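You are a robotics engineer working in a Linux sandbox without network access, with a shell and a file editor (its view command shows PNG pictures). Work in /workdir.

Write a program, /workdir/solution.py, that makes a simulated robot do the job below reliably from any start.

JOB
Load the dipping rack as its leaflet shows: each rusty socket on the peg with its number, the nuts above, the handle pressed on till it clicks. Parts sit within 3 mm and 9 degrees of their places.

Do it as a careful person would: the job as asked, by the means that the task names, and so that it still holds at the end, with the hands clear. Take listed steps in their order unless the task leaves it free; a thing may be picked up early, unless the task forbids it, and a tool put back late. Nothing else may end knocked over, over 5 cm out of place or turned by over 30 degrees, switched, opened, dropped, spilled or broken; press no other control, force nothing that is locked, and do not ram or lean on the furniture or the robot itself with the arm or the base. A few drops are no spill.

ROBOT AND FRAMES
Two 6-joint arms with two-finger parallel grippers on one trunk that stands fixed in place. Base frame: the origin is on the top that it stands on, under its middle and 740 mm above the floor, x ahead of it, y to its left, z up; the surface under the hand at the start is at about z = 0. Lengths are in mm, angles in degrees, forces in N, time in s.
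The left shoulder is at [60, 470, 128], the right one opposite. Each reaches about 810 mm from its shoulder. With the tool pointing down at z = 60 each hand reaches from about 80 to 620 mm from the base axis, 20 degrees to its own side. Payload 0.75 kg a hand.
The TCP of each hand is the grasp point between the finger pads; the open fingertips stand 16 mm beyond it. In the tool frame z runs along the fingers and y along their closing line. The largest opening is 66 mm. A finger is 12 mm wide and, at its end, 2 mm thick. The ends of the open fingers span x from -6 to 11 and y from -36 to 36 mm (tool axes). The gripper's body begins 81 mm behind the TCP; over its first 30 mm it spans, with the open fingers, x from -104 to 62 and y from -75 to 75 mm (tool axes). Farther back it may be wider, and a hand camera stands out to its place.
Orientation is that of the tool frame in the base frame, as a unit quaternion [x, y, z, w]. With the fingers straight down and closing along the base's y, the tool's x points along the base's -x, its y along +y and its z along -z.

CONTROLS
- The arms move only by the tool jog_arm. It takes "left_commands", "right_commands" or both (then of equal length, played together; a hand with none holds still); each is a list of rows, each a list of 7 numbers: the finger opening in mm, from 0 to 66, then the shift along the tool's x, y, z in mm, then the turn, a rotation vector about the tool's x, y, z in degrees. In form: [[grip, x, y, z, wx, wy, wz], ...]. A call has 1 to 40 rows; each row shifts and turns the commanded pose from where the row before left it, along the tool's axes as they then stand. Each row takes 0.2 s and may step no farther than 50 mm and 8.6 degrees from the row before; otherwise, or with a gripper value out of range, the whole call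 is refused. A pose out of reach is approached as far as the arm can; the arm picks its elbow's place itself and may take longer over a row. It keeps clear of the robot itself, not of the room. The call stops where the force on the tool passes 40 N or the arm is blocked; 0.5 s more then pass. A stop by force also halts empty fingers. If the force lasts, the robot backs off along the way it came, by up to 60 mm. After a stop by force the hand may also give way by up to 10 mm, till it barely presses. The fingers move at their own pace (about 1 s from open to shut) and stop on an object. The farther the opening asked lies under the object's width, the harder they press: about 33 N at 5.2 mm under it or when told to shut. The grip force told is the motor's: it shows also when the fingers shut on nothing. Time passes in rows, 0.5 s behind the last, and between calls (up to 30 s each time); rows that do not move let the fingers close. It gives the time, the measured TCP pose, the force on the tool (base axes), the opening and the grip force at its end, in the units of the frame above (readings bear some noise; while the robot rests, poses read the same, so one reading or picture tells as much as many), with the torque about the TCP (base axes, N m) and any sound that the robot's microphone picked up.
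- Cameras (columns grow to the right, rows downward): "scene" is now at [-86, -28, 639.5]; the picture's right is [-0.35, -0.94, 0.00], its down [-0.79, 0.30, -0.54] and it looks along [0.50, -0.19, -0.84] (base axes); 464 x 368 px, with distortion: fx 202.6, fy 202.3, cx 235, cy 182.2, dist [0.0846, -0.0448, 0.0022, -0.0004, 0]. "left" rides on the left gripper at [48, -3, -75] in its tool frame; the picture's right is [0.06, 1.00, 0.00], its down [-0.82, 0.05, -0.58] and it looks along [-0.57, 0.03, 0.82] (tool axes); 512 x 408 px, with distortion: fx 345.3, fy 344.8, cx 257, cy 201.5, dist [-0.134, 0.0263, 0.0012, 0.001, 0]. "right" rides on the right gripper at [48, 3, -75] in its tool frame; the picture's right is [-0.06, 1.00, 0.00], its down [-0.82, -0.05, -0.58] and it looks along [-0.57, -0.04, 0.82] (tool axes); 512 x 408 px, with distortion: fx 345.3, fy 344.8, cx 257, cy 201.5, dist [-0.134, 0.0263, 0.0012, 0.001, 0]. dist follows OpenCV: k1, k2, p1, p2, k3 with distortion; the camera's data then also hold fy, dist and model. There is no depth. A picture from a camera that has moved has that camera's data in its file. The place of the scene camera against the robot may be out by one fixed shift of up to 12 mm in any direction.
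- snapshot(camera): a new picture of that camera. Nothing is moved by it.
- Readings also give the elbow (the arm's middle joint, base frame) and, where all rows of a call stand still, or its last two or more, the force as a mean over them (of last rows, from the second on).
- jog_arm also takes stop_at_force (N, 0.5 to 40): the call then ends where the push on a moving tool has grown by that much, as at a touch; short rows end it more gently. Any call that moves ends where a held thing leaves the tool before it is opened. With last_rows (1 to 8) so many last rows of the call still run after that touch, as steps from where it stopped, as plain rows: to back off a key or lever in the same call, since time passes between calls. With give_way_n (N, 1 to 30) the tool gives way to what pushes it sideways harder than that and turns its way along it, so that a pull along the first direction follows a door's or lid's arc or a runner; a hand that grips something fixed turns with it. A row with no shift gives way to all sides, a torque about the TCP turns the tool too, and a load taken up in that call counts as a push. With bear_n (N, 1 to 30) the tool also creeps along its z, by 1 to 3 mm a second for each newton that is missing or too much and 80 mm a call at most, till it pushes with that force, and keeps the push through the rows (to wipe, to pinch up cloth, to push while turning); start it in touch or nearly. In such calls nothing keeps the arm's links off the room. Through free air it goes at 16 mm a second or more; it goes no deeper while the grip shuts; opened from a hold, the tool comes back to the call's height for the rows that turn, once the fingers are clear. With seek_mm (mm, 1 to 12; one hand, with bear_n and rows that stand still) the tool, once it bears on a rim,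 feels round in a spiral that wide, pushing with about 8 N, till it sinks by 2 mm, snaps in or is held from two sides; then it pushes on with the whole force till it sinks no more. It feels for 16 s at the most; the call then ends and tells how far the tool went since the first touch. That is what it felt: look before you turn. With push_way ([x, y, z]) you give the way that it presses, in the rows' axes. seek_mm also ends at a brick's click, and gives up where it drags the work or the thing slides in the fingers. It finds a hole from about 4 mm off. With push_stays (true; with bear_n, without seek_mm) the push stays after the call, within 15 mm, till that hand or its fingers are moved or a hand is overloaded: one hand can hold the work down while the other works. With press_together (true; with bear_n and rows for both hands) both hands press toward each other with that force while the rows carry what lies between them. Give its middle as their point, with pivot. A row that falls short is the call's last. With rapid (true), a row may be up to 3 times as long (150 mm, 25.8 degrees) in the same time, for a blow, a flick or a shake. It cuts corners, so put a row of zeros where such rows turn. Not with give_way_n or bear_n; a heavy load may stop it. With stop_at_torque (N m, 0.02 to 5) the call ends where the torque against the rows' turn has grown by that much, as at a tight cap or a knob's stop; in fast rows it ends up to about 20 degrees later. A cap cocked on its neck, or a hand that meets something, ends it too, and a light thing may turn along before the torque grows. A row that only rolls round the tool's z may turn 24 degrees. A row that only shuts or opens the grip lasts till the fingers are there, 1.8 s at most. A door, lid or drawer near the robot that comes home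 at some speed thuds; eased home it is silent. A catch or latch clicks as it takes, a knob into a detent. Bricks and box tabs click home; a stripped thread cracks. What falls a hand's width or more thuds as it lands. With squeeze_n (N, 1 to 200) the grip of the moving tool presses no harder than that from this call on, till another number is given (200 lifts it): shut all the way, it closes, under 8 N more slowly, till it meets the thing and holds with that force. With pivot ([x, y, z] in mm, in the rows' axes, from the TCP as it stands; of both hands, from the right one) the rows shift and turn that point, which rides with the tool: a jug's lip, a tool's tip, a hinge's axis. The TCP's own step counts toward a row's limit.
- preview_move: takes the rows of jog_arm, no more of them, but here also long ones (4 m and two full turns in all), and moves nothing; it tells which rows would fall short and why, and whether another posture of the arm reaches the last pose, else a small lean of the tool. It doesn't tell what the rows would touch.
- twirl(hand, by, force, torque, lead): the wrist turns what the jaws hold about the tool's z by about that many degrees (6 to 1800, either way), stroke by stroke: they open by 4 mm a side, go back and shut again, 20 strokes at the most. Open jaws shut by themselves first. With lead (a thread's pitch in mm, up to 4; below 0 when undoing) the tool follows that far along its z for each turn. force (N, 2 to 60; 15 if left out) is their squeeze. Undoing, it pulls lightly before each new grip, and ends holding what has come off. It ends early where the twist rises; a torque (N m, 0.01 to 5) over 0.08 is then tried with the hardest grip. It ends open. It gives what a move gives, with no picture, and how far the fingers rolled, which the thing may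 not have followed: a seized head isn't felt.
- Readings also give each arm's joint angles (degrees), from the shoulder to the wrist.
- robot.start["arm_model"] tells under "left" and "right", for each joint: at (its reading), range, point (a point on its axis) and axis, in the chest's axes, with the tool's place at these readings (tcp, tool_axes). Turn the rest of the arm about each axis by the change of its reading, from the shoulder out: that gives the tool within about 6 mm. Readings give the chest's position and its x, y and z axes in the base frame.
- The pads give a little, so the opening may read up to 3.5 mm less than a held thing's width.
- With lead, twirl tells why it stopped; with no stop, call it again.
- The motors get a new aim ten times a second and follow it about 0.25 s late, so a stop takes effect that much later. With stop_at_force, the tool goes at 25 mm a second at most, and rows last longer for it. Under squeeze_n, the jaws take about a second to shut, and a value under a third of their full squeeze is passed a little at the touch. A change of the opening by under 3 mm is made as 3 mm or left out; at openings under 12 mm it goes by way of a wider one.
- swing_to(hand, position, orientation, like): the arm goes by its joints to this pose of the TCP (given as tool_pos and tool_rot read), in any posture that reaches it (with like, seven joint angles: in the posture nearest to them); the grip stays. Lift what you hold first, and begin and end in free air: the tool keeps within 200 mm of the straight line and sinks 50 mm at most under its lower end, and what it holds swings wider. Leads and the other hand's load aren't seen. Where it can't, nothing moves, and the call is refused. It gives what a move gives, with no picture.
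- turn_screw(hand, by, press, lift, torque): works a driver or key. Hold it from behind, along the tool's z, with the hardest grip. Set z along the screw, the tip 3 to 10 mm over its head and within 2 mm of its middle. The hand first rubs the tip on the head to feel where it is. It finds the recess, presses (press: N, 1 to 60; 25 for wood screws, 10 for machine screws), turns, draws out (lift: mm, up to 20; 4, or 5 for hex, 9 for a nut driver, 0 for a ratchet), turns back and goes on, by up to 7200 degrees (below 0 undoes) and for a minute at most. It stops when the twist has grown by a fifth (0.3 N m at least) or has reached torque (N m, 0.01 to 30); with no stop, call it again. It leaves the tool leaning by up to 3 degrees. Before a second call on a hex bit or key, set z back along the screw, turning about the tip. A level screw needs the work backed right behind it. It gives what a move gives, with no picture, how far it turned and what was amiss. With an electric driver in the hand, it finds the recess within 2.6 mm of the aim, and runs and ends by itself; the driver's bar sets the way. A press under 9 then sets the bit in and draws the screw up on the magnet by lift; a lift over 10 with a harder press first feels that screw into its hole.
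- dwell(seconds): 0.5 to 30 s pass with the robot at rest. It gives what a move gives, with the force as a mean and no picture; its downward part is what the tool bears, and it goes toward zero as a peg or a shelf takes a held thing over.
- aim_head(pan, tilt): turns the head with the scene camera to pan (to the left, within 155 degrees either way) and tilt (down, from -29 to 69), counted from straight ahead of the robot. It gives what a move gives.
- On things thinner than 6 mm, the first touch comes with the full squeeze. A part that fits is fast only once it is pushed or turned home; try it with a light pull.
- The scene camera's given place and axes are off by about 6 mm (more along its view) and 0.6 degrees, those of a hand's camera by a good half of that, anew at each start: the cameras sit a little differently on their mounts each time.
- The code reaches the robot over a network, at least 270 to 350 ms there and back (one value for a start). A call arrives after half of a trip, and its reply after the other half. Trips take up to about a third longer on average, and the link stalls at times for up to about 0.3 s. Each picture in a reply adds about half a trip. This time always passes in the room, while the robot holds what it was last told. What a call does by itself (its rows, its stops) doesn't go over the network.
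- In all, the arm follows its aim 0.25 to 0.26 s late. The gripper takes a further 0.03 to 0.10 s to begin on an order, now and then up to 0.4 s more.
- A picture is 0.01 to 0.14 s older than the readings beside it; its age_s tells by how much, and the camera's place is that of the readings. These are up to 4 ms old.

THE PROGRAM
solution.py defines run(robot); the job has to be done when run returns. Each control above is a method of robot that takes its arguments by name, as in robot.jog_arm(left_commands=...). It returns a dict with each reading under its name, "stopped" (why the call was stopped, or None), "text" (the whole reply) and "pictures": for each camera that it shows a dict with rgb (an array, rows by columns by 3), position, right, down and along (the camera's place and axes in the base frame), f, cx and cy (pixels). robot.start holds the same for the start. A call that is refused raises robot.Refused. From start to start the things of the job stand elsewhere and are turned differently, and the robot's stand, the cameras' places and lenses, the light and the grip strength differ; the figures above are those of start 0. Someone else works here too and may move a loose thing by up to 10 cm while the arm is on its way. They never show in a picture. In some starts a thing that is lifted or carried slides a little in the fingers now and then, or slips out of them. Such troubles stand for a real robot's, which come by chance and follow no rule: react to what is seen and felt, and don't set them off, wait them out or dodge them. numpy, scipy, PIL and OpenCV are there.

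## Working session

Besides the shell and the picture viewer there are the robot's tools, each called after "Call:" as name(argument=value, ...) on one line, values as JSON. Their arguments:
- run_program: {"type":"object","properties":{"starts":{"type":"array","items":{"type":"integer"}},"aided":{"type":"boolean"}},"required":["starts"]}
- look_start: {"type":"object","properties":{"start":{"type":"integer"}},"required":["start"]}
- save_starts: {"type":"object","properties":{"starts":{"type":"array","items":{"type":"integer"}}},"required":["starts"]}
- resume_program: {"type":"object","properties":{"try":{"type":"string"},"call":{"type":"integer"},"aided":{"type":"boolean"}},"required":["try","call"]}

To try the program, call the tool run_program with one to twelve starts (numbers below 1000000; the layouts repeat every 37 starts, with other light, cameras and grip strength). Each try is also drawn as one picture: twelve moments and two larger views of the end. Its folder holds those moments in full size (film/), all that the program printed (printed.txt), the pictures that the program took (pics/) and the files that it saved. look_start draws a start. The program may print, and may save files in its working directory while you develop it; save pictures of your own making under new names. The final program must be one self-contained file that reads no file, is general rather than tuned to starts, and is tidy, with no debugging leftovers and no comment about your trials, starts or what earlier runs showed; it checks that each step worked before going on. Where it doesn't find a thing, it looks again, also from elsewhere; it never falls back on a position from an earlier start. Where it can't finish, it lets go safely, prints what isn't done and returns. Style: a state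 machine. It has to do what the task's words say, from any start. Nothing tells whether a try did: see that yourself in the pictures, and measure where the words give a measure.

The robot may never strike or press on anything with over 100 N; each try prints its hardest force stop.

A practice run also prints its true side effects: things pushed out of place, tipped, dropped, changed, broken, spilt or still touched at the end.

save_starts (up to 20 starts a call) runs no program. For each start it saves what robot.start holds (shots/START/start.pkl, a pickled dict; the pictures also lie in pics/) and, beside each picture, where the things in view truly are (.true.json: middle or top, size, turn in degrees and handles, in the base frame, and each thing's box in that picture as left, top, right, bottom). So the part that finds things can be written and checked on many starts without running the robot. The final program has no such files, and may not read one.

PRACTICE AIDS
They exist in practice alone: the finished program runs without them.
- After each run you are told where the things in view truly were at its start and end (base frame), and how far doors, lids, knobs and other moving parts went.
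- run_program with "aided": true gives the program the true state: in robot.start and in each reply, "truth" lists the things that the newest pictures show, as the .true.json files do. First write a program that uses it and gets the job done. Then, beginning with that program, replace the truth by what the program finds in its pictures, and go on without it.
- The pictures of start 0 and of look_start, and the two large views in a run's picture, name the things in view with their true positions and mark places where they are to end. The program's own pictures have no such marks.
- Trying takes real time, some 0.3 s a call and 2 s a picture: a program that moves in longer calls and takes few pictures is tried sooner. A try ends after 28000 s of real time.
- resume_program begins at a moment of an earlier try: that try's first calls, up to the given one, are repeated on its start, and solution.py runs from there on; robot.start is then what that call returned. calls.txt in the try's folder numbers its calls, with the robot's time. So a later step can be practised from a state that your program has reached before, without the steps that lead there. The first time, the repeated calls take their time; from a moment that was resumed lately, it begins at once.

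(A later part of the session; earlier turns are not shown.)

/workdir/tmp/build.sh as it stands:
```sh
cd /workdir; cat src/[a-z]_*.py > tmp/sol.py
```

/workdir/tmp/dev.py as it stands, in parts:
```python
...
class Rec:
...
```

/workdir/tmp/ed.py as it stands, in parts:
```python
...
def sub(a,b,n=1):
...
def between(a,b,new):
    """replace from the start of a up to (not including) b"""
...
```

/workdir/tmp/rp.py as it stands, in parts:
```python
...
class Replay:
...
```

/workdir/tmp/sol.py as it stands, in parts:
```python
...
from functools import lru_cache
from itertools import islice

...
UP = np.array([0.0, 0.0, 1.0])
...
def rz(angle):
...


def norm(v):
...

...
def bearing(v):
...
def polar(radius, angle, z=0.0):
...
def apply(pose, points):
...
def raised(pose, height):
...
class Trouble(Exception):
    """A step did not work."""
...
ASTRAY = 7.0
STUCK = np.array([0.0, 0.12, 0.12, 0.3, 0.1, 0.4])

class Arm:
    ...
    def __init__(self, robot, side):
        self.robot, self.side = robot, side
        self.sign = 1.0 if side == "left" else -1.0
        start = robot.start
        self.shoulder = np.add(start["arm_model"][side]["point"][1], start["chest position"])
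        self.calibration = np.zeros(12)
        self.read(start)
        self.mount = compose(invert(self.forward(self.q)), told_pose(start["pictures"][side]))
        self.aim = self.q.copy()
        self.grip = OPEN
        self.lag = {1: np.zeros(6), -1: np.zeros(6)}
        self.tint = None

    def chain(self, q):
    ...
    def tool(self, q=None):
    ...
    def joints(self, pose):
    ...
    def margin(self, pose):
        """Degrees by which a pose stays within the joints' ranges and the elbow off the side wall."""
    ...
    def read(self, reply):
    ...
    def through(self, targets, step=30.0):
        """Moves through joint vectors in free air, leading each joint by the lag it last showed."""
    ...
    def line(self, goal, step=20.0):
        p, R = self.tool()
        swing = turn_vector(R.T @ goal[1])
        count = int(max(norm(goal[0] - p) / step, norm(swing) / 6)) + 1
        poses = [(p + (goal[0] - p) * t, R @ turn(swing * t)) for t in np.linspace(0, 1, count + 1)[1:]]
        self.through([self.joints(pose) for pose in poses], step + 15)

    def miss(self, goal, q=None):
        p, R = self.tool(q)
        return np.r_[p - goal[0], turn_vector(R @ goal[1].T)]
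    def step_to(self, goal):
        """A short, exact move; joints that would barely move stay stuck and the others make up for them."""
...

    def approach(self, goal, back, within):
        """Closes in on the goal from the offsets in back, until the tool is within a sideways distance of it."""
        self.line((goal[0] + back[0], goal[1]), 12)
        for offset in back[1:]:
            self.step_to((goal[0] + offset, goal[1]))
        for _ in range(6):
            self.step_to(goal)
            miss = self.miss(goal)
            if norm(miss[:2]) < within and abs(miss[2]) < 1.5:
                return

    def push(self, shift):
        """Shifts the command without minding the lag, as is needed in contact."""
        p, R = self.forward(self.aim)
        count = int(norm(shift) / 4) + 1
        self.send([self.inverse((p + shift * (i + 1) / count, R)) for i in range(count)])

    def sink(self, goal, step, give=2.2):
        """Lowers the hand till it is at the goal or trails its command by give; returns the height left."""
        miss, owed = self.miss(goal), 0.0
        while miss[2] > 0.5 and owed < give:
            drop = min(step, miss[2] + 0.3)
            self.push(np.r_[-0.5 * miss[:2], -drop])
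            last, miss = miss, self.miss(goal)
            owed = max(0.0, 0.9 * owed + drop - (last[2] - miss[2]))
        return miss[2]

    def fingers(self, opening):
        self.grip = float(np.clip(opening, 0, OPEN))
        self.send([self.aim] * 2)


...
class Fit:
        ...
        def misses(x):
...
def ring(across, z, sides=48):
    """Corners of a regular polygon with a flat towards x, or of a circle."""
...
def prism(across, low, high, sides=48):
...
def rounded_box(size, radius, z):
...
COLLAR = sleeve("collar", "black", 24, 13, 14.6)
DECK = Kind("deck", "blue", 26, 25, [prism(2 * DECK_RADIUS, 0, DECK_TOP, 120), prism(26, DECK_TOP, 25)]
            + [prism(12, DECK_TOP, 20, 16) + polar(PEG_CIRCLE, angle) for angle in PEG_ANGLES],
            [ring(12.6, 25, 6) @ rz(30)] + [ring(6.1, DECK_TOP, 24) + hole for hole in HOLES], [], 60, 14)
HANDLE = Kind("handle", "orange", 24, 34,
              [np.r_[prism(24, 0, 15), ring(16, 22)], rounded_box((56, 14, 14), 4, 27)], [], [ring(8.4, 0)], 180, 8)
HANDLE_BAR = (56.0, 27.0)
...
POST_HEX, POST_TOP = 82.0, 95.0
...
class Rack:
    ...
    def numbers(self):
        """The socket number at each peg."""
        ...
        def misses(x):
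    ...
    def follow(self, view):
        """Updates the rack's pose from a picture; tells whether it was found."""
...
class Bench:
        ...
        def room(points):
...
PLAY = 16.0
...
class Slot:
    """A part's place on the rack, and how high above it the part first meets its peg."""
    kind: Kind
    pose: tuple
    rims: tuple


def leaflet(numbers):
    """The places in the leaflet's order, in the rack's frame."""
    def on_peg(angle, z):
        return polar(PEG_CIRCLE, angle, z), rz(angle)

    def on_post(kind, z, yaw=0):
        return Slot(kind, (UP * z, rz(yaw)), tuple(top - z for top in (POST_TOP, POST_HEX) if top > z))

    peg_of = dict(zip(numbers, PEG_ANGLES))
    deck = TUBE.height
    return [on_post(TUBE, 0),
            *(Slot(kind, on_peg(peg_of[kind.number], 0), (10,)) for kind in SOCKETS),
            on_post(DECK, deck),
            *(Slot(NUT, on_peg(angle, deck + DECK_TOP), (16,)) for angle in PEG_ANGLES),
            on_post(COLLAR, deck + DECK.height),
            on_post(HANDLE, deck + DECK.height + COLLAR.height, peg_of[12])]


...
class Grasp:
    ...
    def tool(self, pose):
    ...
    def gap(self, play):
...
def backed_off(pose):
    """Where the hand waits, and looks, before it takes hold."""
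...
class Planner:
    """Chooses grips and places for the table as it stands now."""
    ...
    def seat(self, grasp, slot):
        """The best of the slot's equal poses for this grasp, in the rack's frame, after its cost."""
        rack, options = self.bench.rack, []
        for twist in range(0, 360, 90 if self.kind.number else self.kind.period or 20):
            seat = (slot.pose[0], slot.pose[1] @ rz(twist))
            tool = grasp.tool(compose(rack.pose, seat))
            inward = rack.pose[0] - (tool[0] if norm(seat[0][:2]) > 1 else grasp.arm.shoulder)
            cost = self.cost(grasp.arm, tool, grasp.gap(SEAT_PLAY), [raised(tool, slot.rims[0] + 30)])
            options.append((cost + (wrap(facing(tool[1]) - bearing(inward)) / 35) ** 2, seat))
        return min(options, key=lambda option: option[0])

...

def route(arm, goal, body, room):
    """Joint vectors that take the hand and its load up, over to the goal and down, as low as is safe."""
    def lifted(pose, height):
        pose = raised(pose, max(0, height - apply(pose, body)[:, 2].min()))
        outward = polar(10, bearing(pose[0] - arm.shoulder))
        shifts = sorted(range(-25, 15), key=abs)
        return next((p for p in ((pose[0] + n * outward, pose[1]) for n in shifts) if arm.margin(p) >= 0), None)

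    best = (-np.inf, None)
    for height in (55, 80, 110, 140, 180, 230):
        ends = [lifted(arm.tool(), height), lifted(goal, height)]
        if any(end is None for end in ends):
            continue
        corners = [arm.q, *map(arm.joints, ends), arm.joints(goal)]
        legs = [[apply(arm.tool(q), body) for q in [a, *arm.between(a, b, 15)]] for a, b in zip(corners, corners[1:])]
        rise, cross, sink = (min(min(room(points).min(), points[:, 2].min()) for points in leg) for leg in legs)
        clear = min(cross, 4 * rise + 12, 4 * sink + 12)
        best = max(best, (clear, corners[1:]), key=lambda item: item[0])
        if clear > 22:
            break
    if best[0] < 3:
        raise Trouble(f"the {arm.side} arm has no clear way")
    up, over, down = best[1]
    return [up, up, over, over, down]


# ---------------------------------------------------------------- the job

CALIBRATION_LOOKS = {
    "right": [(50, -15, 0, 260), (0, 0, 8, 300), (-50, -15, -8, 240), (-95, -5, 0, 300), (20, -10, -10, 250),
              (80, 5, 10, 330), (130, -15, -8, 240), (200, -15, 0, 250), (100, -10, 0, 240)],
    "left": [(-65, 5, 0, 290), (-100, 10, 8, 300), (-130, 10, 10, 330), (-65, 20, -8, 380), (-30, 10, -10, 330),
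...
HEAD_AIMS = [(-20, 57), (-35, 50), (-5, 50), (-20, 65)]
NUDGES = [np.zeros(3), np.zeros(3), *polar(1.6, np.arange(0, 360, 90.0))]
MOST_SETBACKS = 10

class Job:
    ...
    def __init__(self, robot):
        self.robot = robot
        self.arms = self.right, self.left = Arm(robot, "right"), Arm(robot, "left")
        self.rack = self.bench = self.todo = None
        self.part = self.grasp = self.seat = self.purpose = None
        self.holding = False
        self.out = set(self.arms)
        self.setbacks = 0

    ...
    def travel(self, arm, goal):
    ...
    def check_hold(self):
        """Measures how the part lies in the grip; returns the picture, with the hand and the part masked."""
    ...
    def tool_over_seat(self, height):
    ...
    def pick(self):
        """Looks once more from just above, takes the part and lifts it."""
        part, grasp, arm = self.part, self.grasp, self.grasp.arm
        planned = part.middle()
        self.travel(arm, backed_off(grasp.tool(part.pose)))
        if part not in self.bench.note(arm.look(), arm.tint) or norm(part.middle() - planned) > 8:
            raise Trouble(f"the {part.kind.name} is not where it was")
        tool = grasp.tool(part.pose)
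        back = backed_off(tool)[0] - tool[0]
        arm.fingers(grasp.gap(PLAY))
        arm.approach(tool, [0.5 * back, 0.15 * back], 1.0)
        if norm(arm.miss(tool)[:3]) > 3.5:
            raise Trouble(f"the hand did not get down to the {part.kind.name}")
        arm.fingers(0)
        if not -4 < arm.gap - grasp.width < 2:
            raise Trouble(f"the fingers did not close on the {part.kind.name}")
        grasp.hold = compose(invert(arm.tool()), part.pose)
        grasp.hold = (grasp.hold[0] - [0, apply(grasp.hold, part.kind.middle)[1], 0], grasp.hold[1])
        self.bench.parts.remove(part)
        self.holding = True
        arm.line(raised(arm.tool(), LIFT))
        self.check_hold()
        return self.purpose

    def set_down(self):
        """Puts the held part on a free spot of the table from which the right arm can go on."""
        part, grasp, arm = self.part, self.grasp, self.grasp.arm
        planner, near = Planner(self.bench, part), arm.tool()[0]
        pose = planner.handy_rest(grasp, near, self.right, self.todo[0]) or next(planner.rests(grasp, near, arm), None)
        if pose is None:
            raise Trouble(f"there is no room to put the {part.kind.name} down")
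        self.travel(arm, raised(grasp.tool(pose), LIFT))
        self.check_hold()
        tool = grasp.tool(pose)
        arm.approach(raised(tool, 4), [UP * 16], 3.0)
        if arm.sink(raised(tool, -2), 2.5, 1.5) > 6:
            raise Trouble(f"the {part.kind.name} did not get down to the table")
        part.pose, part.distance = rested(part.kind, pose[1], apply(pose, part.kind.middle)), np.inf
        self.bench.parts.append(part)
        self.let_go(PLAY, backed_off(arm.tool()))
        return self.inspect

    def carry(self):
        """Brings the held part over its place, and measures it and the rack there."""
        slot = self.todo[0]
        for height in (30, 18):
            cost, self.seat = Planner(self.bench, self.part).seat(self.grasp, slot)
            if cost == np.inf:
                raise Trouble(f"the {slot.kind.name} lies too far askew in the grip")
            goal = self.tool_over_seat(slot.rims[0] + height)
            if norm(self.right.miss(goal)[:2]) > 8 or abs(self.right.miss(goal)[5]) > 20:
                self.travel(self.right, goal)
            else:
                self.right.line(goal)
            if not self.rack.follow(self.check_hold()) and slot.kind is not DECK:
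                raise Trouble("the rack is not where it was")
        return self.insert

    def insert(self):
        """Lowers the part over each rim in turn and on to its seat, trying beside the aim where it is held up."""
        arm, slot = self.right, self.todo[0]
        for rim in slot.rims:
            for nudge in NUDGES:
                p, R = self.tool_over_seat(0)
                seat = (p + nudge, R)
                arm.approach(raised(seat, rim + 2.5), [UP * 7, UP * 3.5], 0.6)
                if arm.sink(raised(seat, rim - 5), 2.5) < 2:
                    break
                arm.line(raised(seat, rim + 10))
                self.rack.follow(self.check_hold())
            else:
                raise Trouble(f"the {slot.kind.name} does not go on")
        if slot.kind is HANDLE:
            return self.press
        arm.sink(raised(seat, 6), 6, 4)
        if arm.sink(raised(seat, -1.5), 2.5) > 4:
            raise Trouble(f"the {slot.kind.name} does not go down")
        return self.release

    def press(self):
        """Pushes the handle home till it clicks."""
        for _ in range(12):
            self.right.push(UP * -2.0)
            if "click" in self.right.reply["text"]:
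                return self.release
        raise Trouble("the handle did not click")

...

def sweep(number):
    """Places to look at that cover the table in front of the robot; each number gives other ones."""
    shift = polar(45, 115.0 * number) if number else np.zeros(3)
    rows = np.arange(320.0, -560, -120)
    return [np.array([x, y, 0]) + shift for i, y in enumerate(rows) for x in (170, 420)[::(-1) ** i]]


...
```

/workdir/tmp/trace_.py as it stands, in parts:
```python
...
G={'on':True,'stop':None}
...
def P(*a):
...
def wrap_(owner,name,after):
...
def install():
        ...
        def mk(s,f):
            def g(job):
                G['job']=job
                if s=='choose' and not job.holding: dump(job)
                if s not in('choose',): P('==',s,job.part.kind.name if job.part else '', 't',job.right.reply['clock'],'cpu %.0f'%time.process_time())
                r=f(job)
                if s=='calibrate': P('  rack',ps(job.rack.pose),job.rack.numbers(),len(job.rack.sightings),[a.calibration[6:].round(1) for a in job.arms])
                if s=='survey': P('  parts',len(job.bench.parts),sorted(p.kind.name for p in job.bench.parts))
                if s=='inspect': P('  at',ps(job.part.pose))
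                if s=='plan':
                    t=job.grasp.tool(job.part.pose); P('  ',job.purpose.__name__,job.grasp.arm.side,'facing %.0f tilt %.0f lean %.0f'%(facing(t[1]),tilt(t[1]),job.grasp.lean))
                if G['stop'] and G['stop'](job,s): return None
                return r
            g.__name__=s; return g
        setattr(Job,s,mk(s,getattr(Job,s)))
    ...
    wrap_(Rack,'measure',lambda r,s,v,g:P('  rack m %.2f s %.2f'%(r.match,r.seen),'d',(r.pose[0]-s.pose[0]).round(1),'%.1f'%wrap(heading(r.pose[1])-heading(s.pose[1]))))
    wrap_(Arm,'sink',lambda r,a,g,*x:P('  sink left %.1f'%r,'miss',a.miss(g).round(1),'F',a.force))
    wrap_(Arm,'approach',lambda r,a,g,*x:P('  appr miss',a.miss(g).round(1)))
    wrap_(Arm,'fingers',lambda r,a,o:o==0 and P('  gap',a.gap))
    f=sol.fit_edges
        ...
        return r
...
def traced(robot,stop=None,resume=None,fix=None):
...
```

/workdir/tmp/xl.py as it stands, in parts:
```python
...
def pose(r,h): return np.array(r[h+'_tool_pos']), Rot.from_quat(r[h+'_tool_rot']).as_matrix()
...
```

View /workdir/tmp/m.png

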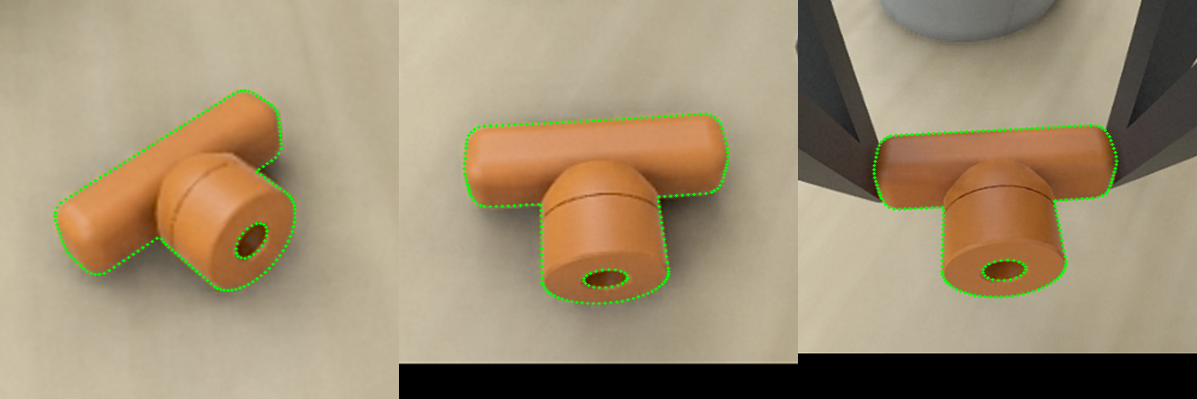

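```bash
cd /workdir/tmp; python - <<'EOF'
from ed import *
sub('prism(24, 0, 15), ring(16, 22)], rounded_box((56, 14, 14), 4, 27)','prism(24.2, 0, 16), ring(16, 22)], rounded_box((56, 16, 14), 4, 26.8)')
sub('STUCK = np.array([0.0, 0.12, 0.12, 0.3, 0.1, 0.4])','STUCK = np.array([0.05, 0.12, 0.12, 0.3, 0.1, 0.4])\nTOUCH = 4.5')
sub('''        self.tint = None
''','''        self.drag = 0.0
        self.tint = None
''')
sub('''        self.through([self.joints(pose) for pose in poses], step + 15)
''','''        self.through([self.joints(pose) for pose in poses], step + 15)
        if p[2] - goal[0][2] > 8:
            self.drag = self.force[2]
''')
between('    def approach(self','    def push(self','''    def creep(self, goal, step, way=UP):
        """Closes in on the goal along a line in short steps; tells whether it got there without bearing on anything."""
        lag, left = dict(self.lag), self.miss(goal)[:3] @ way
        for _ in range(int(left / step) + 6):
            if left < 1:
                return True
            stride = left / np.ceil(left / step - 0.3)
            self.step_to((goal[0] + way * (left - stride), goal[1]))
            before, left = left, self.miss(goal)[:3] @ way
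            if self.force[2] - self.drag > TOUCH * (1 if before - left < 0.7 * stride else 2):
                break
        self.lag = lag
        return False

    def centre(self, goal, within):
        """Corrects the hand's place sideways, without rising."""
        for _ in range(3):
            miss = self.miss(goal)
            if norm(miss[:2]) > within:
                self.step_to(raised(goal, min(miss[2], 0)))

''')
between('    def sink(self','    def fingers(self','')
sub('''    """A part's place on the rack, and how high above it the part first meets its peg."""
    kind: Kind
    pose: tuple
    rims: tuple
''','''    """A part's place on the rack, with the heights above it where it meets its close fit and where it is free."""
    kind: Kind
    pose: tuple
    rim: float
    free: float
''')
sub('return Slot(kind, (UP * z, rz(yaw)), tuple(top - z for top in (POST_TOP, POST_HEX) if top > z))','return Slot(kind, (UP * z, rz(yaw)), (POST_TOP if kind is HANDLE else POST_HEX) - z, POST_TOP - z)')
sub('0), (10,)) for','0), 10, 10) for'); sub('DECK_TOP), (16,)) for','DECK_TOP), 16, 16) for')
sub('slot.rims[0] + 30','slot.free + 30')
sub('deck + DECK.height + COLLAR.height, peg_of','POST_HEX, peg_of')
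between('def route(',None,'''def route(arm, goal, body, room):
    """Joint vectors that take the hand and its load up, over to the goal and down, as low as is safe."""
    def lifted(pose, height, forward):
        up = max(0, height - apply(pose, body)[:, 2].min())
        position = pose[0] + [np.clip(260 - pose[0][0], 0, forward), 0, up]
        outward = polar(10, bearing(position - arm.shoulder))
        poses = ((position + n * outward, pose[1]) for n in sorted(range(-25, 15), key=abs))
        return next((arm.joints(pose) for pose in poses if arm.margin(pose) >= 0), None)

    def clearance(a, b):
        swept = (apply(arm.tool(q), body) for q in [a, *arm.between(a, b, 15)])
        return min(min(room(points).min(), points[:, 2].min()) for points in swept)

    start, best = arm.tool(), (-np.inf, None)
    for height, forward in product((55, 80, 110, 140, 180, 230), (0, 70, 160)):
        corners = [arm.q, lifted(start, height, 0), lifted(start, height, forward),
                   lifted(goal, height, forward), lifted(goal, height, 0), arm.joints(goal)]
        if any(q is None for q in corners):
            continue
        legs = [clearance(a, b) for a, b in zip(corners, corners[1:])]
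        clear = min(legs.pop(2), 4 * min(legs) + 12)
        best = max(best, (clear, corners), key=lambda item: item[0])
        if clear > 22:
            break
    if best[0] < 3:
        raise Trouble(f"the {arm.side} arm has no clear way")
    corners = best[1]
    return [q for a, b in zip(corners, corners[1:]) if abs(b - a).max() > 0.01 for q in (b, b)][:-1]


''')
sub('import islice','import islice, product')
sub('''NUDGES = [np.zeros(3), np.zeros(3), *polar(1.6, np.arange(0, 360, 90.0))]
''','''NUDGES = np.concatenate([polar(radius, np.arange(0, 360, 30.0)) for radius in (0, 0.6, 1.2, 1.8, 2.4)])
MOST_MISSES = 7
''')
sub('''        self.holding = False
        self.out = set''','''        self.holding = False
        self.misses = []
        self.out = set''')
between('''        back = backed_off(tool)[0] - tool[0]
''','''        arm.fingers(0)''','''        back = backed_off(tool)[0] - tool[0]
        arm.fingers(grasp.gap(PLAY))
        arm.line((tool[0] + 0.6 * back, tool[1]))
        arm.creep((tool[0] + 0.12 * back, tool[1]), 10, back / norm(back))
        arm.creep(tool, 4, back / norm(back))
        arm.centre(tool, 1.3)
        if norm(arm.miss(tool)[:3]) > 4:
            raise Trouble(f"the hand did not get down to the {part.kind.name}")
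''')
sub('''        self.holding = True
''','''        self.holding, self.misses = True, []
''')
between('''        arm.approach(raised(tool, 4), [UP * 16], 3.0)''','''        part.pose, part.distance''','''        arm.line(raised(tool, 18))
        if arm.creep(raised(tool, 4), 7):
            arm.creep(raised(tool, -2), 2.5)
        if arm.miss(tool)[2] > 4:
            raise Trouble(f"the {part.kind.name} did not get down to the table")
''')
between('    def carry(self):','    def press(self):','''    def carry(self):
        """Brings the held part over its place, and measures it and the rack there."""
        arm, slot = self.right, self.todo[0]
        for _ in range(4):
            cost, self.seat = Planner(self.bench, self.part).seat(self.grasp, slot)
            if cost == np.inf:
                raise Trouble(f"the {slot.kind.name} lies too far askew in the grip")
            goal = self.tool_over_seat(slot.free + 13)
            if norm(arm.miss(goal)[:2]) > 8 or norm(arm.miss(goal)[3:]) > 12:
                self.travel(arm, raised(goal, 14))
            arm.line(goal)
            if not self.rack.follow(self.check_hold()) and slot.kind is not DECK:
                raise Trouble("the rack is not where it was")
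            if norm(arm.miss(self.tool_over_seat(0))[:2]) < 5:
                return self.insert
        raise Trouble(f"the {slot.kind.name} does not come to rest over its place")

    def insert(self):
        """Feels the part down on to its seat; where it is held up, lifts it for another try."""
        arm, slot = self.right, self.todo[0]
        p, R = self.tool_over_seat(0)
        seat = (p + likeliest_nudge(self.misses), R)
        if arm.creep(raised(seat, slot.rim + 3), 5):
            arm.centre(raised(seat, slot.rim + 3), 0.6)
            all(arm.creep(raised(seat, height), step) for height, step in ((slot.rim - 5, 2.5), (4, 6), (-1.5, 2.5)))
        miss = arm.miss((p, R))[:3]
        if slot.kind is HANDLE and miss[2] < slot.rim - 5:
            return self.press
        if miss[2] < 2.5:
            return self.release
        self.misses.append(miss * [1, 1, 0])
        arm.line(raised(arm.tool(), slot.free + 13 - miss[2]))
        if len(self.misses) >= MOST_MISSES:
            raise Trouble(f"the {slot.kind.name} does not go on")
        return self.carry

''')
sub('''def sweep(number):''','''def likeliest_nudge(misses):
    """The offset from the measured place that is most likely to fit, given those that did not."""
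    odds = np.exp(-0.5 * (norm(NUDGES) / 0.9) ** 2)
    for miss in misses:
        odds = odds * (1 - 0.85 * np.exp(-0.5 * (norm(NUDGES - miss) / 0.8) ** 2))
    return NUDGES[odds.argmax()]


def sweep(number):''')
s=open('trace_.py').read()
i=s.index("    wrap_(Arm,'sink'"); j=s.index("    wrap_(Arm,'fingers'")
s=s[:i]+"""    wrap_(Arm,'creep',lambda r,a,g,*x:(not r or G.get('v')) and P('  creep',r,'miss',a.miss(g)[:3].round(1),'F %.1f/%.1f'%(a.force[2],a.drag)))
    wrap_(Arm,'centre',lambda r,a,g,*x:P('  centre miss',a.miss(g).round(1)))
    wrap_(Arm,'push',lambda r,a,*x:P('  push z %.1f'%(a.tool()[0][2]),a.tool()[0][:2],a.force))
"""+s[j:]
s=s.replace("if s=='inspect':","if s=='insert': P('  ->',r.__name__,job.right.miss(job.tool_over_seat(0))[:3].round(1),job.misses[-1:])\n                if s=='inspect':")
open('trace_.py','w').write(s)
EOF
bash build.sh; cat > ../solution.py <<'EOF'
import sys; sys.path.insert(0,'/workdir/tmp')
from trace_ import *
def fix(job):
    job.misses=[]; job.todo=leaflet(job.rack.numbers())[-len(job.todo):]
    for a in job.arms: a.drag=0
def run(robot):
    G['v']=1
    traced(robot,resume=('014',871),fix=fix,stop=lambda job,s:job.setbacks>3)
EOF
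sed -n 869,873p ../runs/014_start8/calls.txt
```

```text
869 1208.3 s jog_arm
870 1210.0 s jog_arm
871 1210.3 s snapshot
872 1214.0 s jog_arm
873 1214.3 s snapshot
```

Call:
resume_program(try="014_start8", call=871)

```text
start 8: the program ran to its end; ended at 1368 s after 104 calls; force stops 3, the hardest at 48 N; side effects: dr collar is still touched; picture: runs/015_start8/film.png
truly, at the start (base frame, mm): rusty size twelve socket middle [409.0, -30.0, 13.0], turned 28.0 degrees; rusty size fourteen socket middle [445.0, -178.0, 14.0], turned 4.0 degrees; rusty size seventeen socket middle [455.0, -80.0, 15.0], turned 36.0 degrees; rusty size nineteen socket middle [320.0, 187.0, 16.0], turned 152.0 degrees; rusty size twenty-two socket middle [301.0, 63.0, 17.0], turned 129.0 degrees; rusty size twenty-four socket middle [280.0, -58.0, 18.0], turned 87.0 degrees; long grey tube middle [175.0, 76.0, 22.0], turned -114.0 degrees; blue peg deck middle [418.0, -366.0, 13.0], turned -89.0 degrees; big rusty nut middle [270.0, -417.0, 7.0], turned 159.0 degrees; big rusty nut middle [178.0, -268.0, 7.0], turned -170.0 degrees; big rusty nut middle [484.0, -507.0, 7.0], turned -173.0 degrees; big rusty nut middle [111.0, -216.0, 7.0], turned 32.0 degrees; big rusty nut middle [303.0, -320.0, 7.0], turned 132.0 degrees; big rusty nut middle [318.0, -514.0, 7.0], turned -152.0 degrees; short black collar middle [300.0, 9.0, 7.0], turned 98.0 degrees; orange lifting handle middle [88.0, -124.0, 12.0], turned -148.0 degrees
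truly, at the end (base frame, mm): rusty size twelve socket middle [234.0, -32.0, 41.0], turned -109.0 degrees; rusty size fourteen socket middle [186.0, -41.0, 43.0], turned -139.0 degrees; rusty size seventeen socket middle [171.0, -87.0, 44.0], turned 11.0 degrees; rusty size nineteen socket middle [203.0, -122.0, 45.0], turned 71.0 degrees; rusty size twenty-two socket middle [250.0, -113.0, 44.0], turned 131.0 degrees; rusty size twenty-four socket middle [265.0, -68.0, 45.0], turned -169.0 degrees; blue peg deck middle [219.0, -77.0, 85.0], turned -44.0 degrees; big rusty nut middle [173.0, -91.0, 85.0], turned -164.0 degrees; big rusty nut middle [230.0, -31.0, 84.0], turned 81.0 degrees; big rusty nut middle [254.0, -110.0, 83.0], turned -43.0 degrees; big rusty nut middle [184.0, -44.0, 85.0], turned -44.0 degrees; big rusty nut middle [265.0, -64.0, 83.0], turned -166.0 degrees; big rusty nut middle [208.0, -124.0, 84.0], turned -46.0 degrees; short black collar middle [220.0, -77.0, 105.0], turned 60.0 degrees; orange lifting handle middle [220.0, -77.0, 129.0], turned -103.0 degrees; white rack base middle [219.0, -77.0, 70.0], turned -109.0 degrees
/workdir/tmp/sol.py:280: RuntimeWarning: divide by zero encountered in scalar divide
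  stride = left / np.ceil(left / step - 0.3)
/workdir/tmp/sol.py:281: RuntimeWarning: invalid value encountered in multiply
  self.step_to((goal[0] + way * (left - stride), goal[1]))
/workdir/tmp/sol.py:96: RuntimeWarning: invalid value encountered in subtract
  return value, np.stack([(function(x + e * step) - value) / step for e in np.eye(len(x))], 1)
```

```bash
cd /workdir; cut -c1-200 runs/015*/out.txt | head -120
```

```text
[871] == inspect handle t 1210.0 cpu 1
[873]   at [  93.9 -138.8   12.6] lean 103.1 hd -148.0
[873] == plan handle t 1214.1 cpu 2
[873]    set_down right facing -238 tilt 0 lean 103
[873] == pick handle t 1214.1 cpu 2
[880]   creep True miss [-0.   0.7 -0.7] F 2.0/1.7
[882]   creep True miss [-0.1 -0.9 -0.6] F 2.0/1.7
[882]   centre miss [-0.1 -0.9 -0.6 -0.2 -0.2  0.1]
[883]   gap 54.7
[885]   held m 0.91 d [-0.4  0.3 -0.7] turn [ 0.   0.8 -0.3]
[885] == set_down handle t 1230.8 cpu 2
[887]   held m 0.90 d [ 0.  0. -0.] turn [-0.2  0.1 -0.1]
[890]   creep True miss [1.2 0.6 0.4] F 2.4/2.2
[892]   creep True miss [-0.4 -0.9  0.1] F 4.4/2.2
[895] == inspect handle t 1245.9 cpu 2
[897]   at [ 95.8 -76.6  12.6] lean 103.1 hd 165.4
[897] == plan handle t 1249.0 cpu 2
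[897]    set_down right facing 75 tilt 40 lean 0
[897] == pick handle t 1249.0 cpu 2
[903]   creep True miss [0.1 0.1 0.1] F -2.0/-1.0
[905]   creep True miss [0.  0.  0.3] F -2.4/-1.0
[905]   centre miss [ 0.   0.   0.3  0.2 -0.1 -0.1]
[906]   gap 54.9
[908]   held m 0.77 d [-0.7  0.3 -0. ] turn [-0.3 -1.9  0.2]
[908] == set_down handle t 1265.5 cpu 3
[910]   held m 0.72 d [ 0.  -0.   0.1] turn [-0.4 -0.5 -0. ]
[913]   creep True miss [-0.2 -0.6 -0. ] F 2.7/1.9
[916]   creep False miss [ 0.8 -0.9  1.6] F 9.8/1.9
[919] == inspect handle t 1285.9 cpu 3
[921]   at [ 94.6 -67.8  -2.8] lean 0.1 hd 141.2
[921] == plan handle t 1292.1 cpu 3
[921]    carry right facing -39 tilt 0 lean 0
[921] == pick handle t 1292.1 cpu 3
[928]   creep True miss [ 1.  -0.9  0.3] F 2.6/2.7
[930]   creep True miss [-0.1  0.1  0.4] F 1.6/2.7
[930]   centre miss [-0.1  0.1  0.4  0.   0.1 -0.2]
[931]   gap 22.9
[933]   held m 0.81 d [-0.2  0.3 -0.9] turn [-0.  0. -0.]
[933] == carry handle t 1310.3 cpu 3
[936]   held m 0.83 d [ 0.3  0.  -0.4] turn [ 0.2  0.5 -0.1]
[936]   rack m 0.94 s 0.43 d [ 0.1 -0.2 -0.2] -0.0
[936] == insert handle t 1318.3 cpu 3
[939]   creep True miss [ 0.4 -0.1 -0.5] F 3.4/1.9
[939]   centre miss [ 0.4 -0.1 -0.5  0.2 -0.3  0.2]
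[942]   creep False miss [0.3 0.5 2.1] F 12.2/1.9
[943]   -> carry [-0.5 -1.2 23.7] [array([0.26, 0.52, 0.  ])]
[943] == carry handle t 1326.5 cpu 3
[945]   held m 0.84 d [0. 0. 0.] turn [0. 0. 0.]
[945]   rack m 0.92 s 0.40 d [ 0.  -0.1  0.1] 0.0
[945] == insert handle t 1327.5 cpu 4
[948]   creep True miss [ 0.5 -0.7  0.6] F 2.2/1.9
[951]   centre miss [-0.4 -0.3 -2.6 -0.   0.3 -0.2]
[953]   creep True miss [-0.   0.8 -0.5] F 2.7/1.9
[954]   creep True miss [-0.1  0.6  0.7] F 2.6/1.9
[956]   creep False miss [-0.1  1.   3.4] F 6.7/1.9
[956]   -> press [-0.4  0.4  1.9] [array([0.26, 0.52, 0.  ])]
[956] == press handle t 1340.1 cpu 4
[957]   push z 113.3 [ 316.69 -199.2 ] [ 0.2  2.  11.9]
[958]   push z 113.2 [ 316.87 -199.08] [ 0.9  0.9 14.9]
[959]   push z 113.2 [ 316.87 -199.08] [-2.3 -0.2 17. ]
[960]   push z 113.1 [ 316.73 -199.07] [-1.1 -1.  18.8]
[961]   push z 113.0 [ 316.72 -199.07] [-2.9 -2.7 21.9]
[962]   push z 111.8 [ 316.61 -199.36] [-4.5 -4.7 23.3]
[963]   push z 110.6 [ 316.7  -198.94] [-4.6 -3.6 25.2]
[964]   push z 110.4 [ 316.69 -198.83] [-5.6 -5.1 30.5]
[965]   push z 109.4 [ 316.57 -198.92] [-4.6 -4.  23.7]
[966]   push z 106.1 [ 316.62 -198.37] [-5.1 -3.4 24. ]
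[967]   push z 104.1 [ 316.61 -197.95] [-4.3 -4.  23.6]
[968]   push z 100.4 [ 316.88 -197.73] [-4.2 -4.4 23.2]
Setback: the handle did not click
[968] == recover handle t 1353.1 cpu 4
[969] == set_down handle t 1354.6 cpu 4
Setback: the right arm stopped: stopped in row 13 (right hand): the force on the tool passed its limit at 48 N (the readings are from after the stop); the commanded pose is now the measured one
[970] == recover handle t 1359.0 cpu 4
[971] == set_down handle t 1360.5 cpu 4
Setback: the right arm stopped: stopped in row 6 (right hand): the force on the tool passed its limit at 48 N (the readings are from after the stop); the commanded pose is now the measured one
[972] == recover handle t 1362.8 cpu 5
[973] == set_down handle t 1364.3 cpu 5
Setback: the right arm stopped: stopped in row 6 (right hand): the force on the tool passed its limit at 47 N (the readings are from after the stop); the commanded pose is now the measured one
[974] == recover handle t 1366.5 cpu 5
```

```bash
cd /workdir; cd tmp; python - <<'EOF'
from rp import *
R=Replay('015'); import collections
base=None
for i,(n,kw,r) in enumerate(R.rec):
    if isinstance(r,str): print(i+872,'refused',r[:200]); continue
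    L=[l for l in r['text'].split('\n') if not l.startswith(('clock','left_','right_','right joints','left joints','chest','head'))]
    if L and n!='snapshot': print(i+872,L)
print(R.rec[90][2].keys())
for i in range(80,98): 
    r=R.rec[i][2]; print(i+872,r['right_tool_pos'],r['right_wrist_force'],r['right_finger_gap'],r['right_grip_force'])
EOF
tail -12 ../runs/015_start8/out.txt | cut -c1-160; cat ../runs/015_start8/printed.txt | head; python rp.py 015 908,910,921,933,936,945 3 .7
```

```text
962 ['heard: snap']
970 ['stops so far: 1, the hardest at 48 N', 'stopped in row 13 (right hand): the force on the tool passed its limit at 48 N (the readings are from after the stop); the commanded pose is now the measured one']
971 ['stops so far: 1, the hardest at 48 N']
972 ['stops so far: 2, the hardest at 48 N', 'stopped in row 6 (right hand): the force on the tool passed its limit at 48 N (the readings are from after the stop); the commanded pose is now the measured one']
973 ['stops so far: 2, the hardest at 48 N']
974 ['stops so far: 3, the hardest at 48 N', 'stopped in row 6 (right hand): the force on the tool passed its limit at 47 N (the readings are from after the stop); the commanded pose is now the measured one']
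975 ['stops so far: 3, the hardest at 48 N']
dict_keys(['stopped', 'text', 'clock', 'left_tool_pos', 'left_tool_rot', 'left_wrist_force', 'left_torque', 'left_finger_gap', 'left_grip_force', 'left_joint angles', 'left_elbow', 'right_tool_pos', 'right_tool_rot', 'right_wrist_force', 'right_torque', 'right_finger_gap', 'right_grip_force', 'right_joint angles', 'right_elbow', "right joints allow a turn about the tool's z of", 'chest position', 'chest axes', 'head pan, tilt', 'heard', 'pictures'])
952 [317.6, -194.2, 122.7] [-0.5, 0.1, 1.8] 22.9 31.1
953 [316.4, -194.2, 119.2] [0.5, 1.3, 2.7] 22.9 31.1
954 [316.3, -194.4, 116.4] [1.1, 1.3, 2.6] 22.9 31.1
955 [316.4, -193.9, 115.0] [0.9, 2.4, 2.0] 22.9 31.3
956 [316.3, -194.1, 113.6] [2.0, 2.2, 6.7] 22.9 31.0
957 [316.5, -194.0, 113.4] [0.2, 2.0, 11.9] 22.9 30.9
958 [316.7, -193.9, 113.3] [0.9, 0.9, 14.9] 22.9 31.0
959 [316.7, -193.9, 113.3] [-2.3, -0.2, 17.0] 22.9 30.3
960 [316.6, -193.9, 113.2] [-1.1, -1.0, 18.8] 22.9 30.9
961 [316.6, -193.9, 113.1] [-2.9, -2.7, 21.9] 22.9 31.3
962 [316.5, -194.2, 111.9] [-4.5, -4.7, 23.3] 22.9 31.4
963 [316.6, -193.8, 110.8] [-4.6, -3.6, 25.2] 22.9 31.1
964 [316.6, -193.7, 110.6] [-5.6, -5.1, 30.5] 22.9 30.9
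965 [316.5, -193.8, 109.6] [-4.6, -4.0, 23.7] 23.2 31.3
966 [316.6, -193.3, 106.3] [-5.1, -3.4, 24.0] 23.0 31.1
967 [316.6, -192.9, 104.3] [-4.3, -4.0, 23.6] 23.0 31.1
968 [316.9, -192.7, 100.6] [-4.2, -4.4, 23.2] 22.7 31.1
969 [313.1, -196.3, 112.6] [1.5, 1.2, -23.5] 22.3 31.1
[968]   push z 100.4 [ 316.88 -197.73] [-4.2 -4.4 23.2]
Setback: the handle did not click
[968] == recover handle t 1353.1 cpu 4
[969] == set_down handle t 1354.6 cpu 4
Setback: the right arm stopped: stopped in row 13 (right hand): the force on the tool passed its limit at 48 N (the readings are from after the stop); the comma
[970] == recover handle t 1359.0 cpu 4
[971] == set_down handle t 1360.5 cpu 4
Setback: the right arm stopped: stopped in row 6 (right hand): the force on the tool passed its limit at 48 N (the readings are from after the stop); the comman
[972] == recover handle t 1362.8 cpu 5
[973] == set_down handle t 1364.3 cpu 5
Setback: the right arm stopped: stopped in row 6 (right hand): the force on the tool passed its limit at 47 N (the readings are from after the stop); the comman
[974] == recover handle t 1366.5 cpu 5
/workdir/tmp/sol.py:280: RuntimeWarning: divide by zero encountered in scalar divide
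  stride = left / np.ceil(left / step - 0.3)
/workdir/tmp/sol.py:281: RuntimeWarning: invalid value encountered in multiply
  self.step_to((goal[0] + way * (left - stride), goal[1]))
/workdir/tmp/sol.py:96: RuntimeWarning: invalid value encountered in subtract
  return value, np.stack([(function(x + e * step) - value) / step for e in np.eye(len(x))], 1)
```

View /workdir/runs/015_start8/film.png

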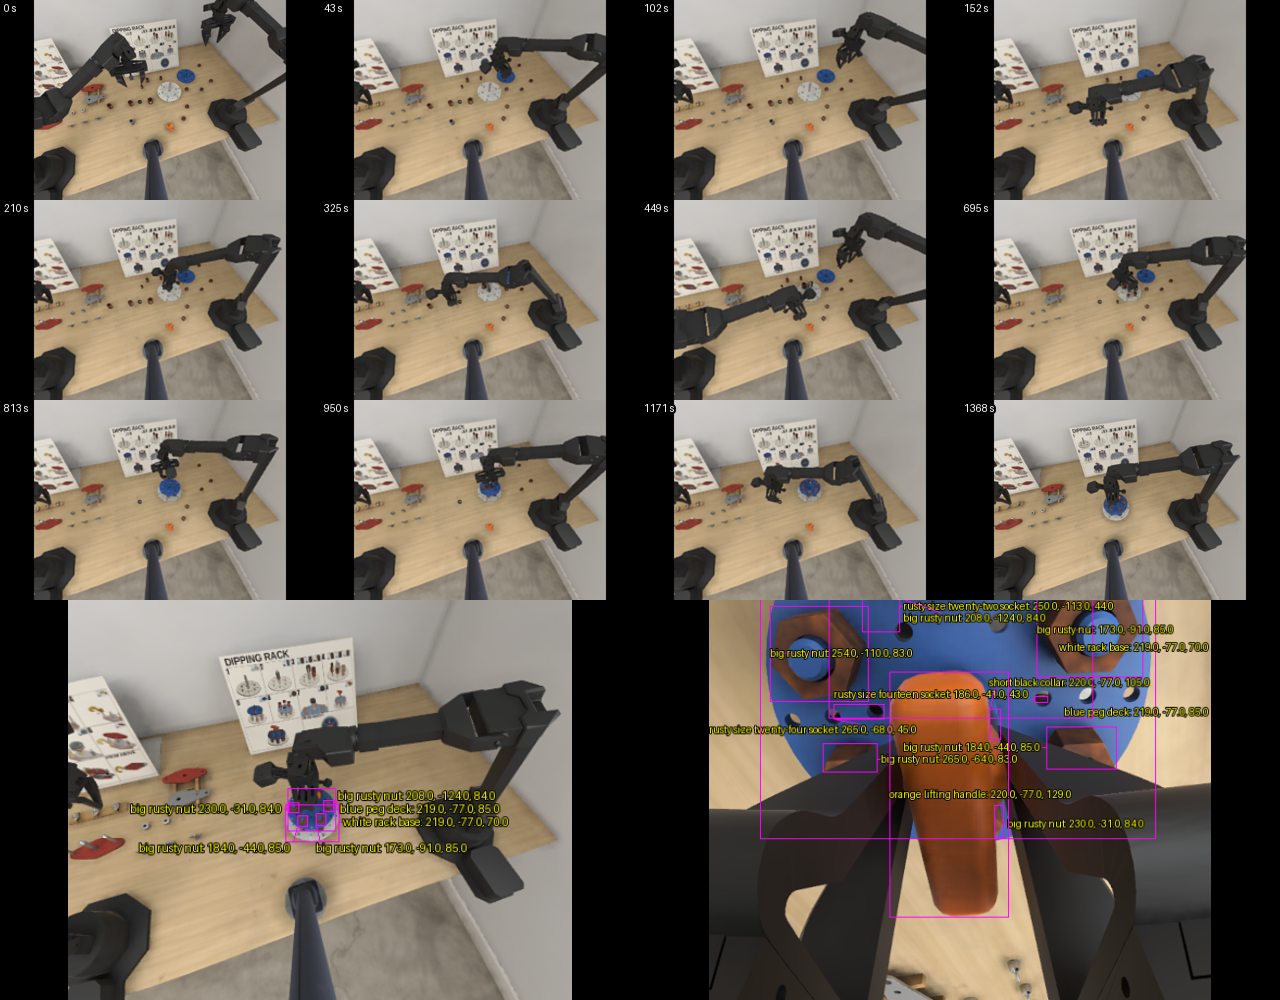

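```bash
cd /workdir; awk -F'[][]' '$2>=500 && $2<=871' runs/014_start8/out.txt | grep -E "rack m|deck|seated" | cut -c1-70 | awk '{printf "%s | ",$0; if(NR%3==0) print ""}'; cd tmp; python rp.py 014 502,504,513,515,543,601,702,871 4 .6
```

```text
[500]   rack m 0.93 s 0.34 d [-0.2  0.1 -0. ] 0.0 | [500]   seated m 0.86 s 1.00 [-1.   0.4 -1.2] lean 2.2 hd -0.1 | [500] == inspect deck t 733.2 cpu 43 | 
[502] == plan deck t 738.6 cpu 43 | [502] == pick deck t 738.6 cpu 43 | [511] == carry deck t 751.9 cpu 44 | 
[513]   rack m 0.00 s 0.00 d [0.  0.  0.1] 0.0 | [515]   rack m 0.00 s 0.00 d [0.  0.  0.1] 0.0 | [515] == insert deck t 758.0 cpu 44 | 
[539] == release deck t 785.6 cpu 44 | [543]   rack m 0.95 s 0.68 d [ 0.5 -0.  -0.2] 0.2 | [543]   seated m 0.96 s 0.63 [ 0. -0.  0.] lean 0.1 hd -0.0 | 
[556]   rack m 0.93 s 0.51 d [-0.1 -0.2 -0.1] -0.0 | [558]   rack m 0.93 s 0.48 d [0.1 0.1 0.3] -0.0 | [569]   rack m 0.91 s 0.48 d [ 0.  -0.   0.1] 0.0 | 
[579]   rack m 0.91 s 0.48 d [-0.2 -0.1 -0.2] 0.0 | [587]   rack m 0.93 s 0.45 d [-0.3 -0.3  0.3] -0.6 | [601]   rack m 0.92 s 0.76 d [-0.   0.1  0. ] 1.2 | 
[601]   seated m 0.91 s 1.00 [ 0.7 -0.2 -1.7] lean 0.3 hd -1.1 | [619]   rack m 0.89 s 0.51 d [ 0.   0.2 -0.3] 0.1 | [621]   rack m 0.85 s 0.48 d [0.1 0.2 0.2] -0.0 | 
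[630]   rack m 0.86 s 0.45 d [-0.1 -0.1  0.1] -0.0 | [638]   rack m 0.86 s 0.46 d [-0.  -0.2 -0.2] 0.0 | [652]   rack m 0.83 s 0.79 d [-0.2 -0.3  0.3] -0.3 | 
[652]   seated m 0.93 s 1.00 [-0.1  0.7 -1.7] lean 1.0 hd 1.8 | [665]   rack m 0.73 s 0.47 d [-0.2  0.  -0.4] 0.1 | [667]   rack m 0.70 s 0.43 d [ 0.1  0.  -0. ] -0.1 | 
[675]   rack m 0.65 s 0.41 d [-0.   0.2  0.2] 0.1 | [686]   rack m 0.68 s 0.44 d [-0.2 -0.1 -0.1] -0.0 | [702]   rack m 0.92 s 0.77 d [ 0.8 -0.1  0.1] 3.6 | 
[702]   seated m 0.84 s 1.00 [ 0.7  0.4 -1.1] lean 0.6 hd 0.7 | [715]   rack m 0.88 s 0.50 d [-0.3  0.1 -0.3] 0.0 | [717]   rack m 0.85 s 0.46 d [-0. -0.  0.] 0.0 | 
[728]   rack m 0.84 s 0.44 d [0.1 0.2 0. ] -0.0 | [743]   rack m 0.91 s 0.77 d [ 0.1  0.  -0.1] -1.0 | [743]   seated m 0.92 s 1.00 [ 0.4 -0.3 -0.9] lean 0.5 hd 0.2 | 
[756]   rack m 0.91 s 0.51 d [ 0.1 -0.  -0. ] 0.0 | [758]   rack m 0.89 s 0.47 d [-0.2 -0.2  0.1] -0.0 | [767]   rack m 0.91 s 0.40 d [0.2 0.4 0.2] 0.0 | 
[775]   rack m 0.92 s 0.45 d [-0.1  0.1 -0.1] -0.0 | [790]   rack m 0.93 s 0.80 d [-0.1 -0.2 -0.2] 2.9 | [790]   seated m 0.88 s 1.00 [-0.5 -0.1 -1.3] lean 0.4 hd -3.0 | 
[805]   rack m 0.91 s 0.48 d [-0.2 -0.2  0.1] 0.0 | [807]   rack m 0.94 s 0.44 d [0.1 0.3 0.1] 0.0 | [815]   rack m 0.92 s 0.40 d [-0.  -0.1  0.1] -0.0 | 
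[834]   rack m 0.93 s 0.75 d [-0.1  0.2 -0.2] -0.5 | [834]   seated m 0.90 s 1.00 [-0.1  0.1 -1.1] lean 0.3 hd 0.3 | [847]   rack m 0.93 s 0.42 d [ 0.  -0.3 -0.1] 0.0 | 
[849]   rack m 0.94 s 0.41 d [ 0.   0.3 -0.3] -0.0 | [871]   rack m 0.94 s 0.67 d [-0.1  0.1  0.4] -0.1 | [871]   seated m 0.78 s 0.91 [-0.   0.3 -0.9] lean 2.5 hd -0.4 | 
```

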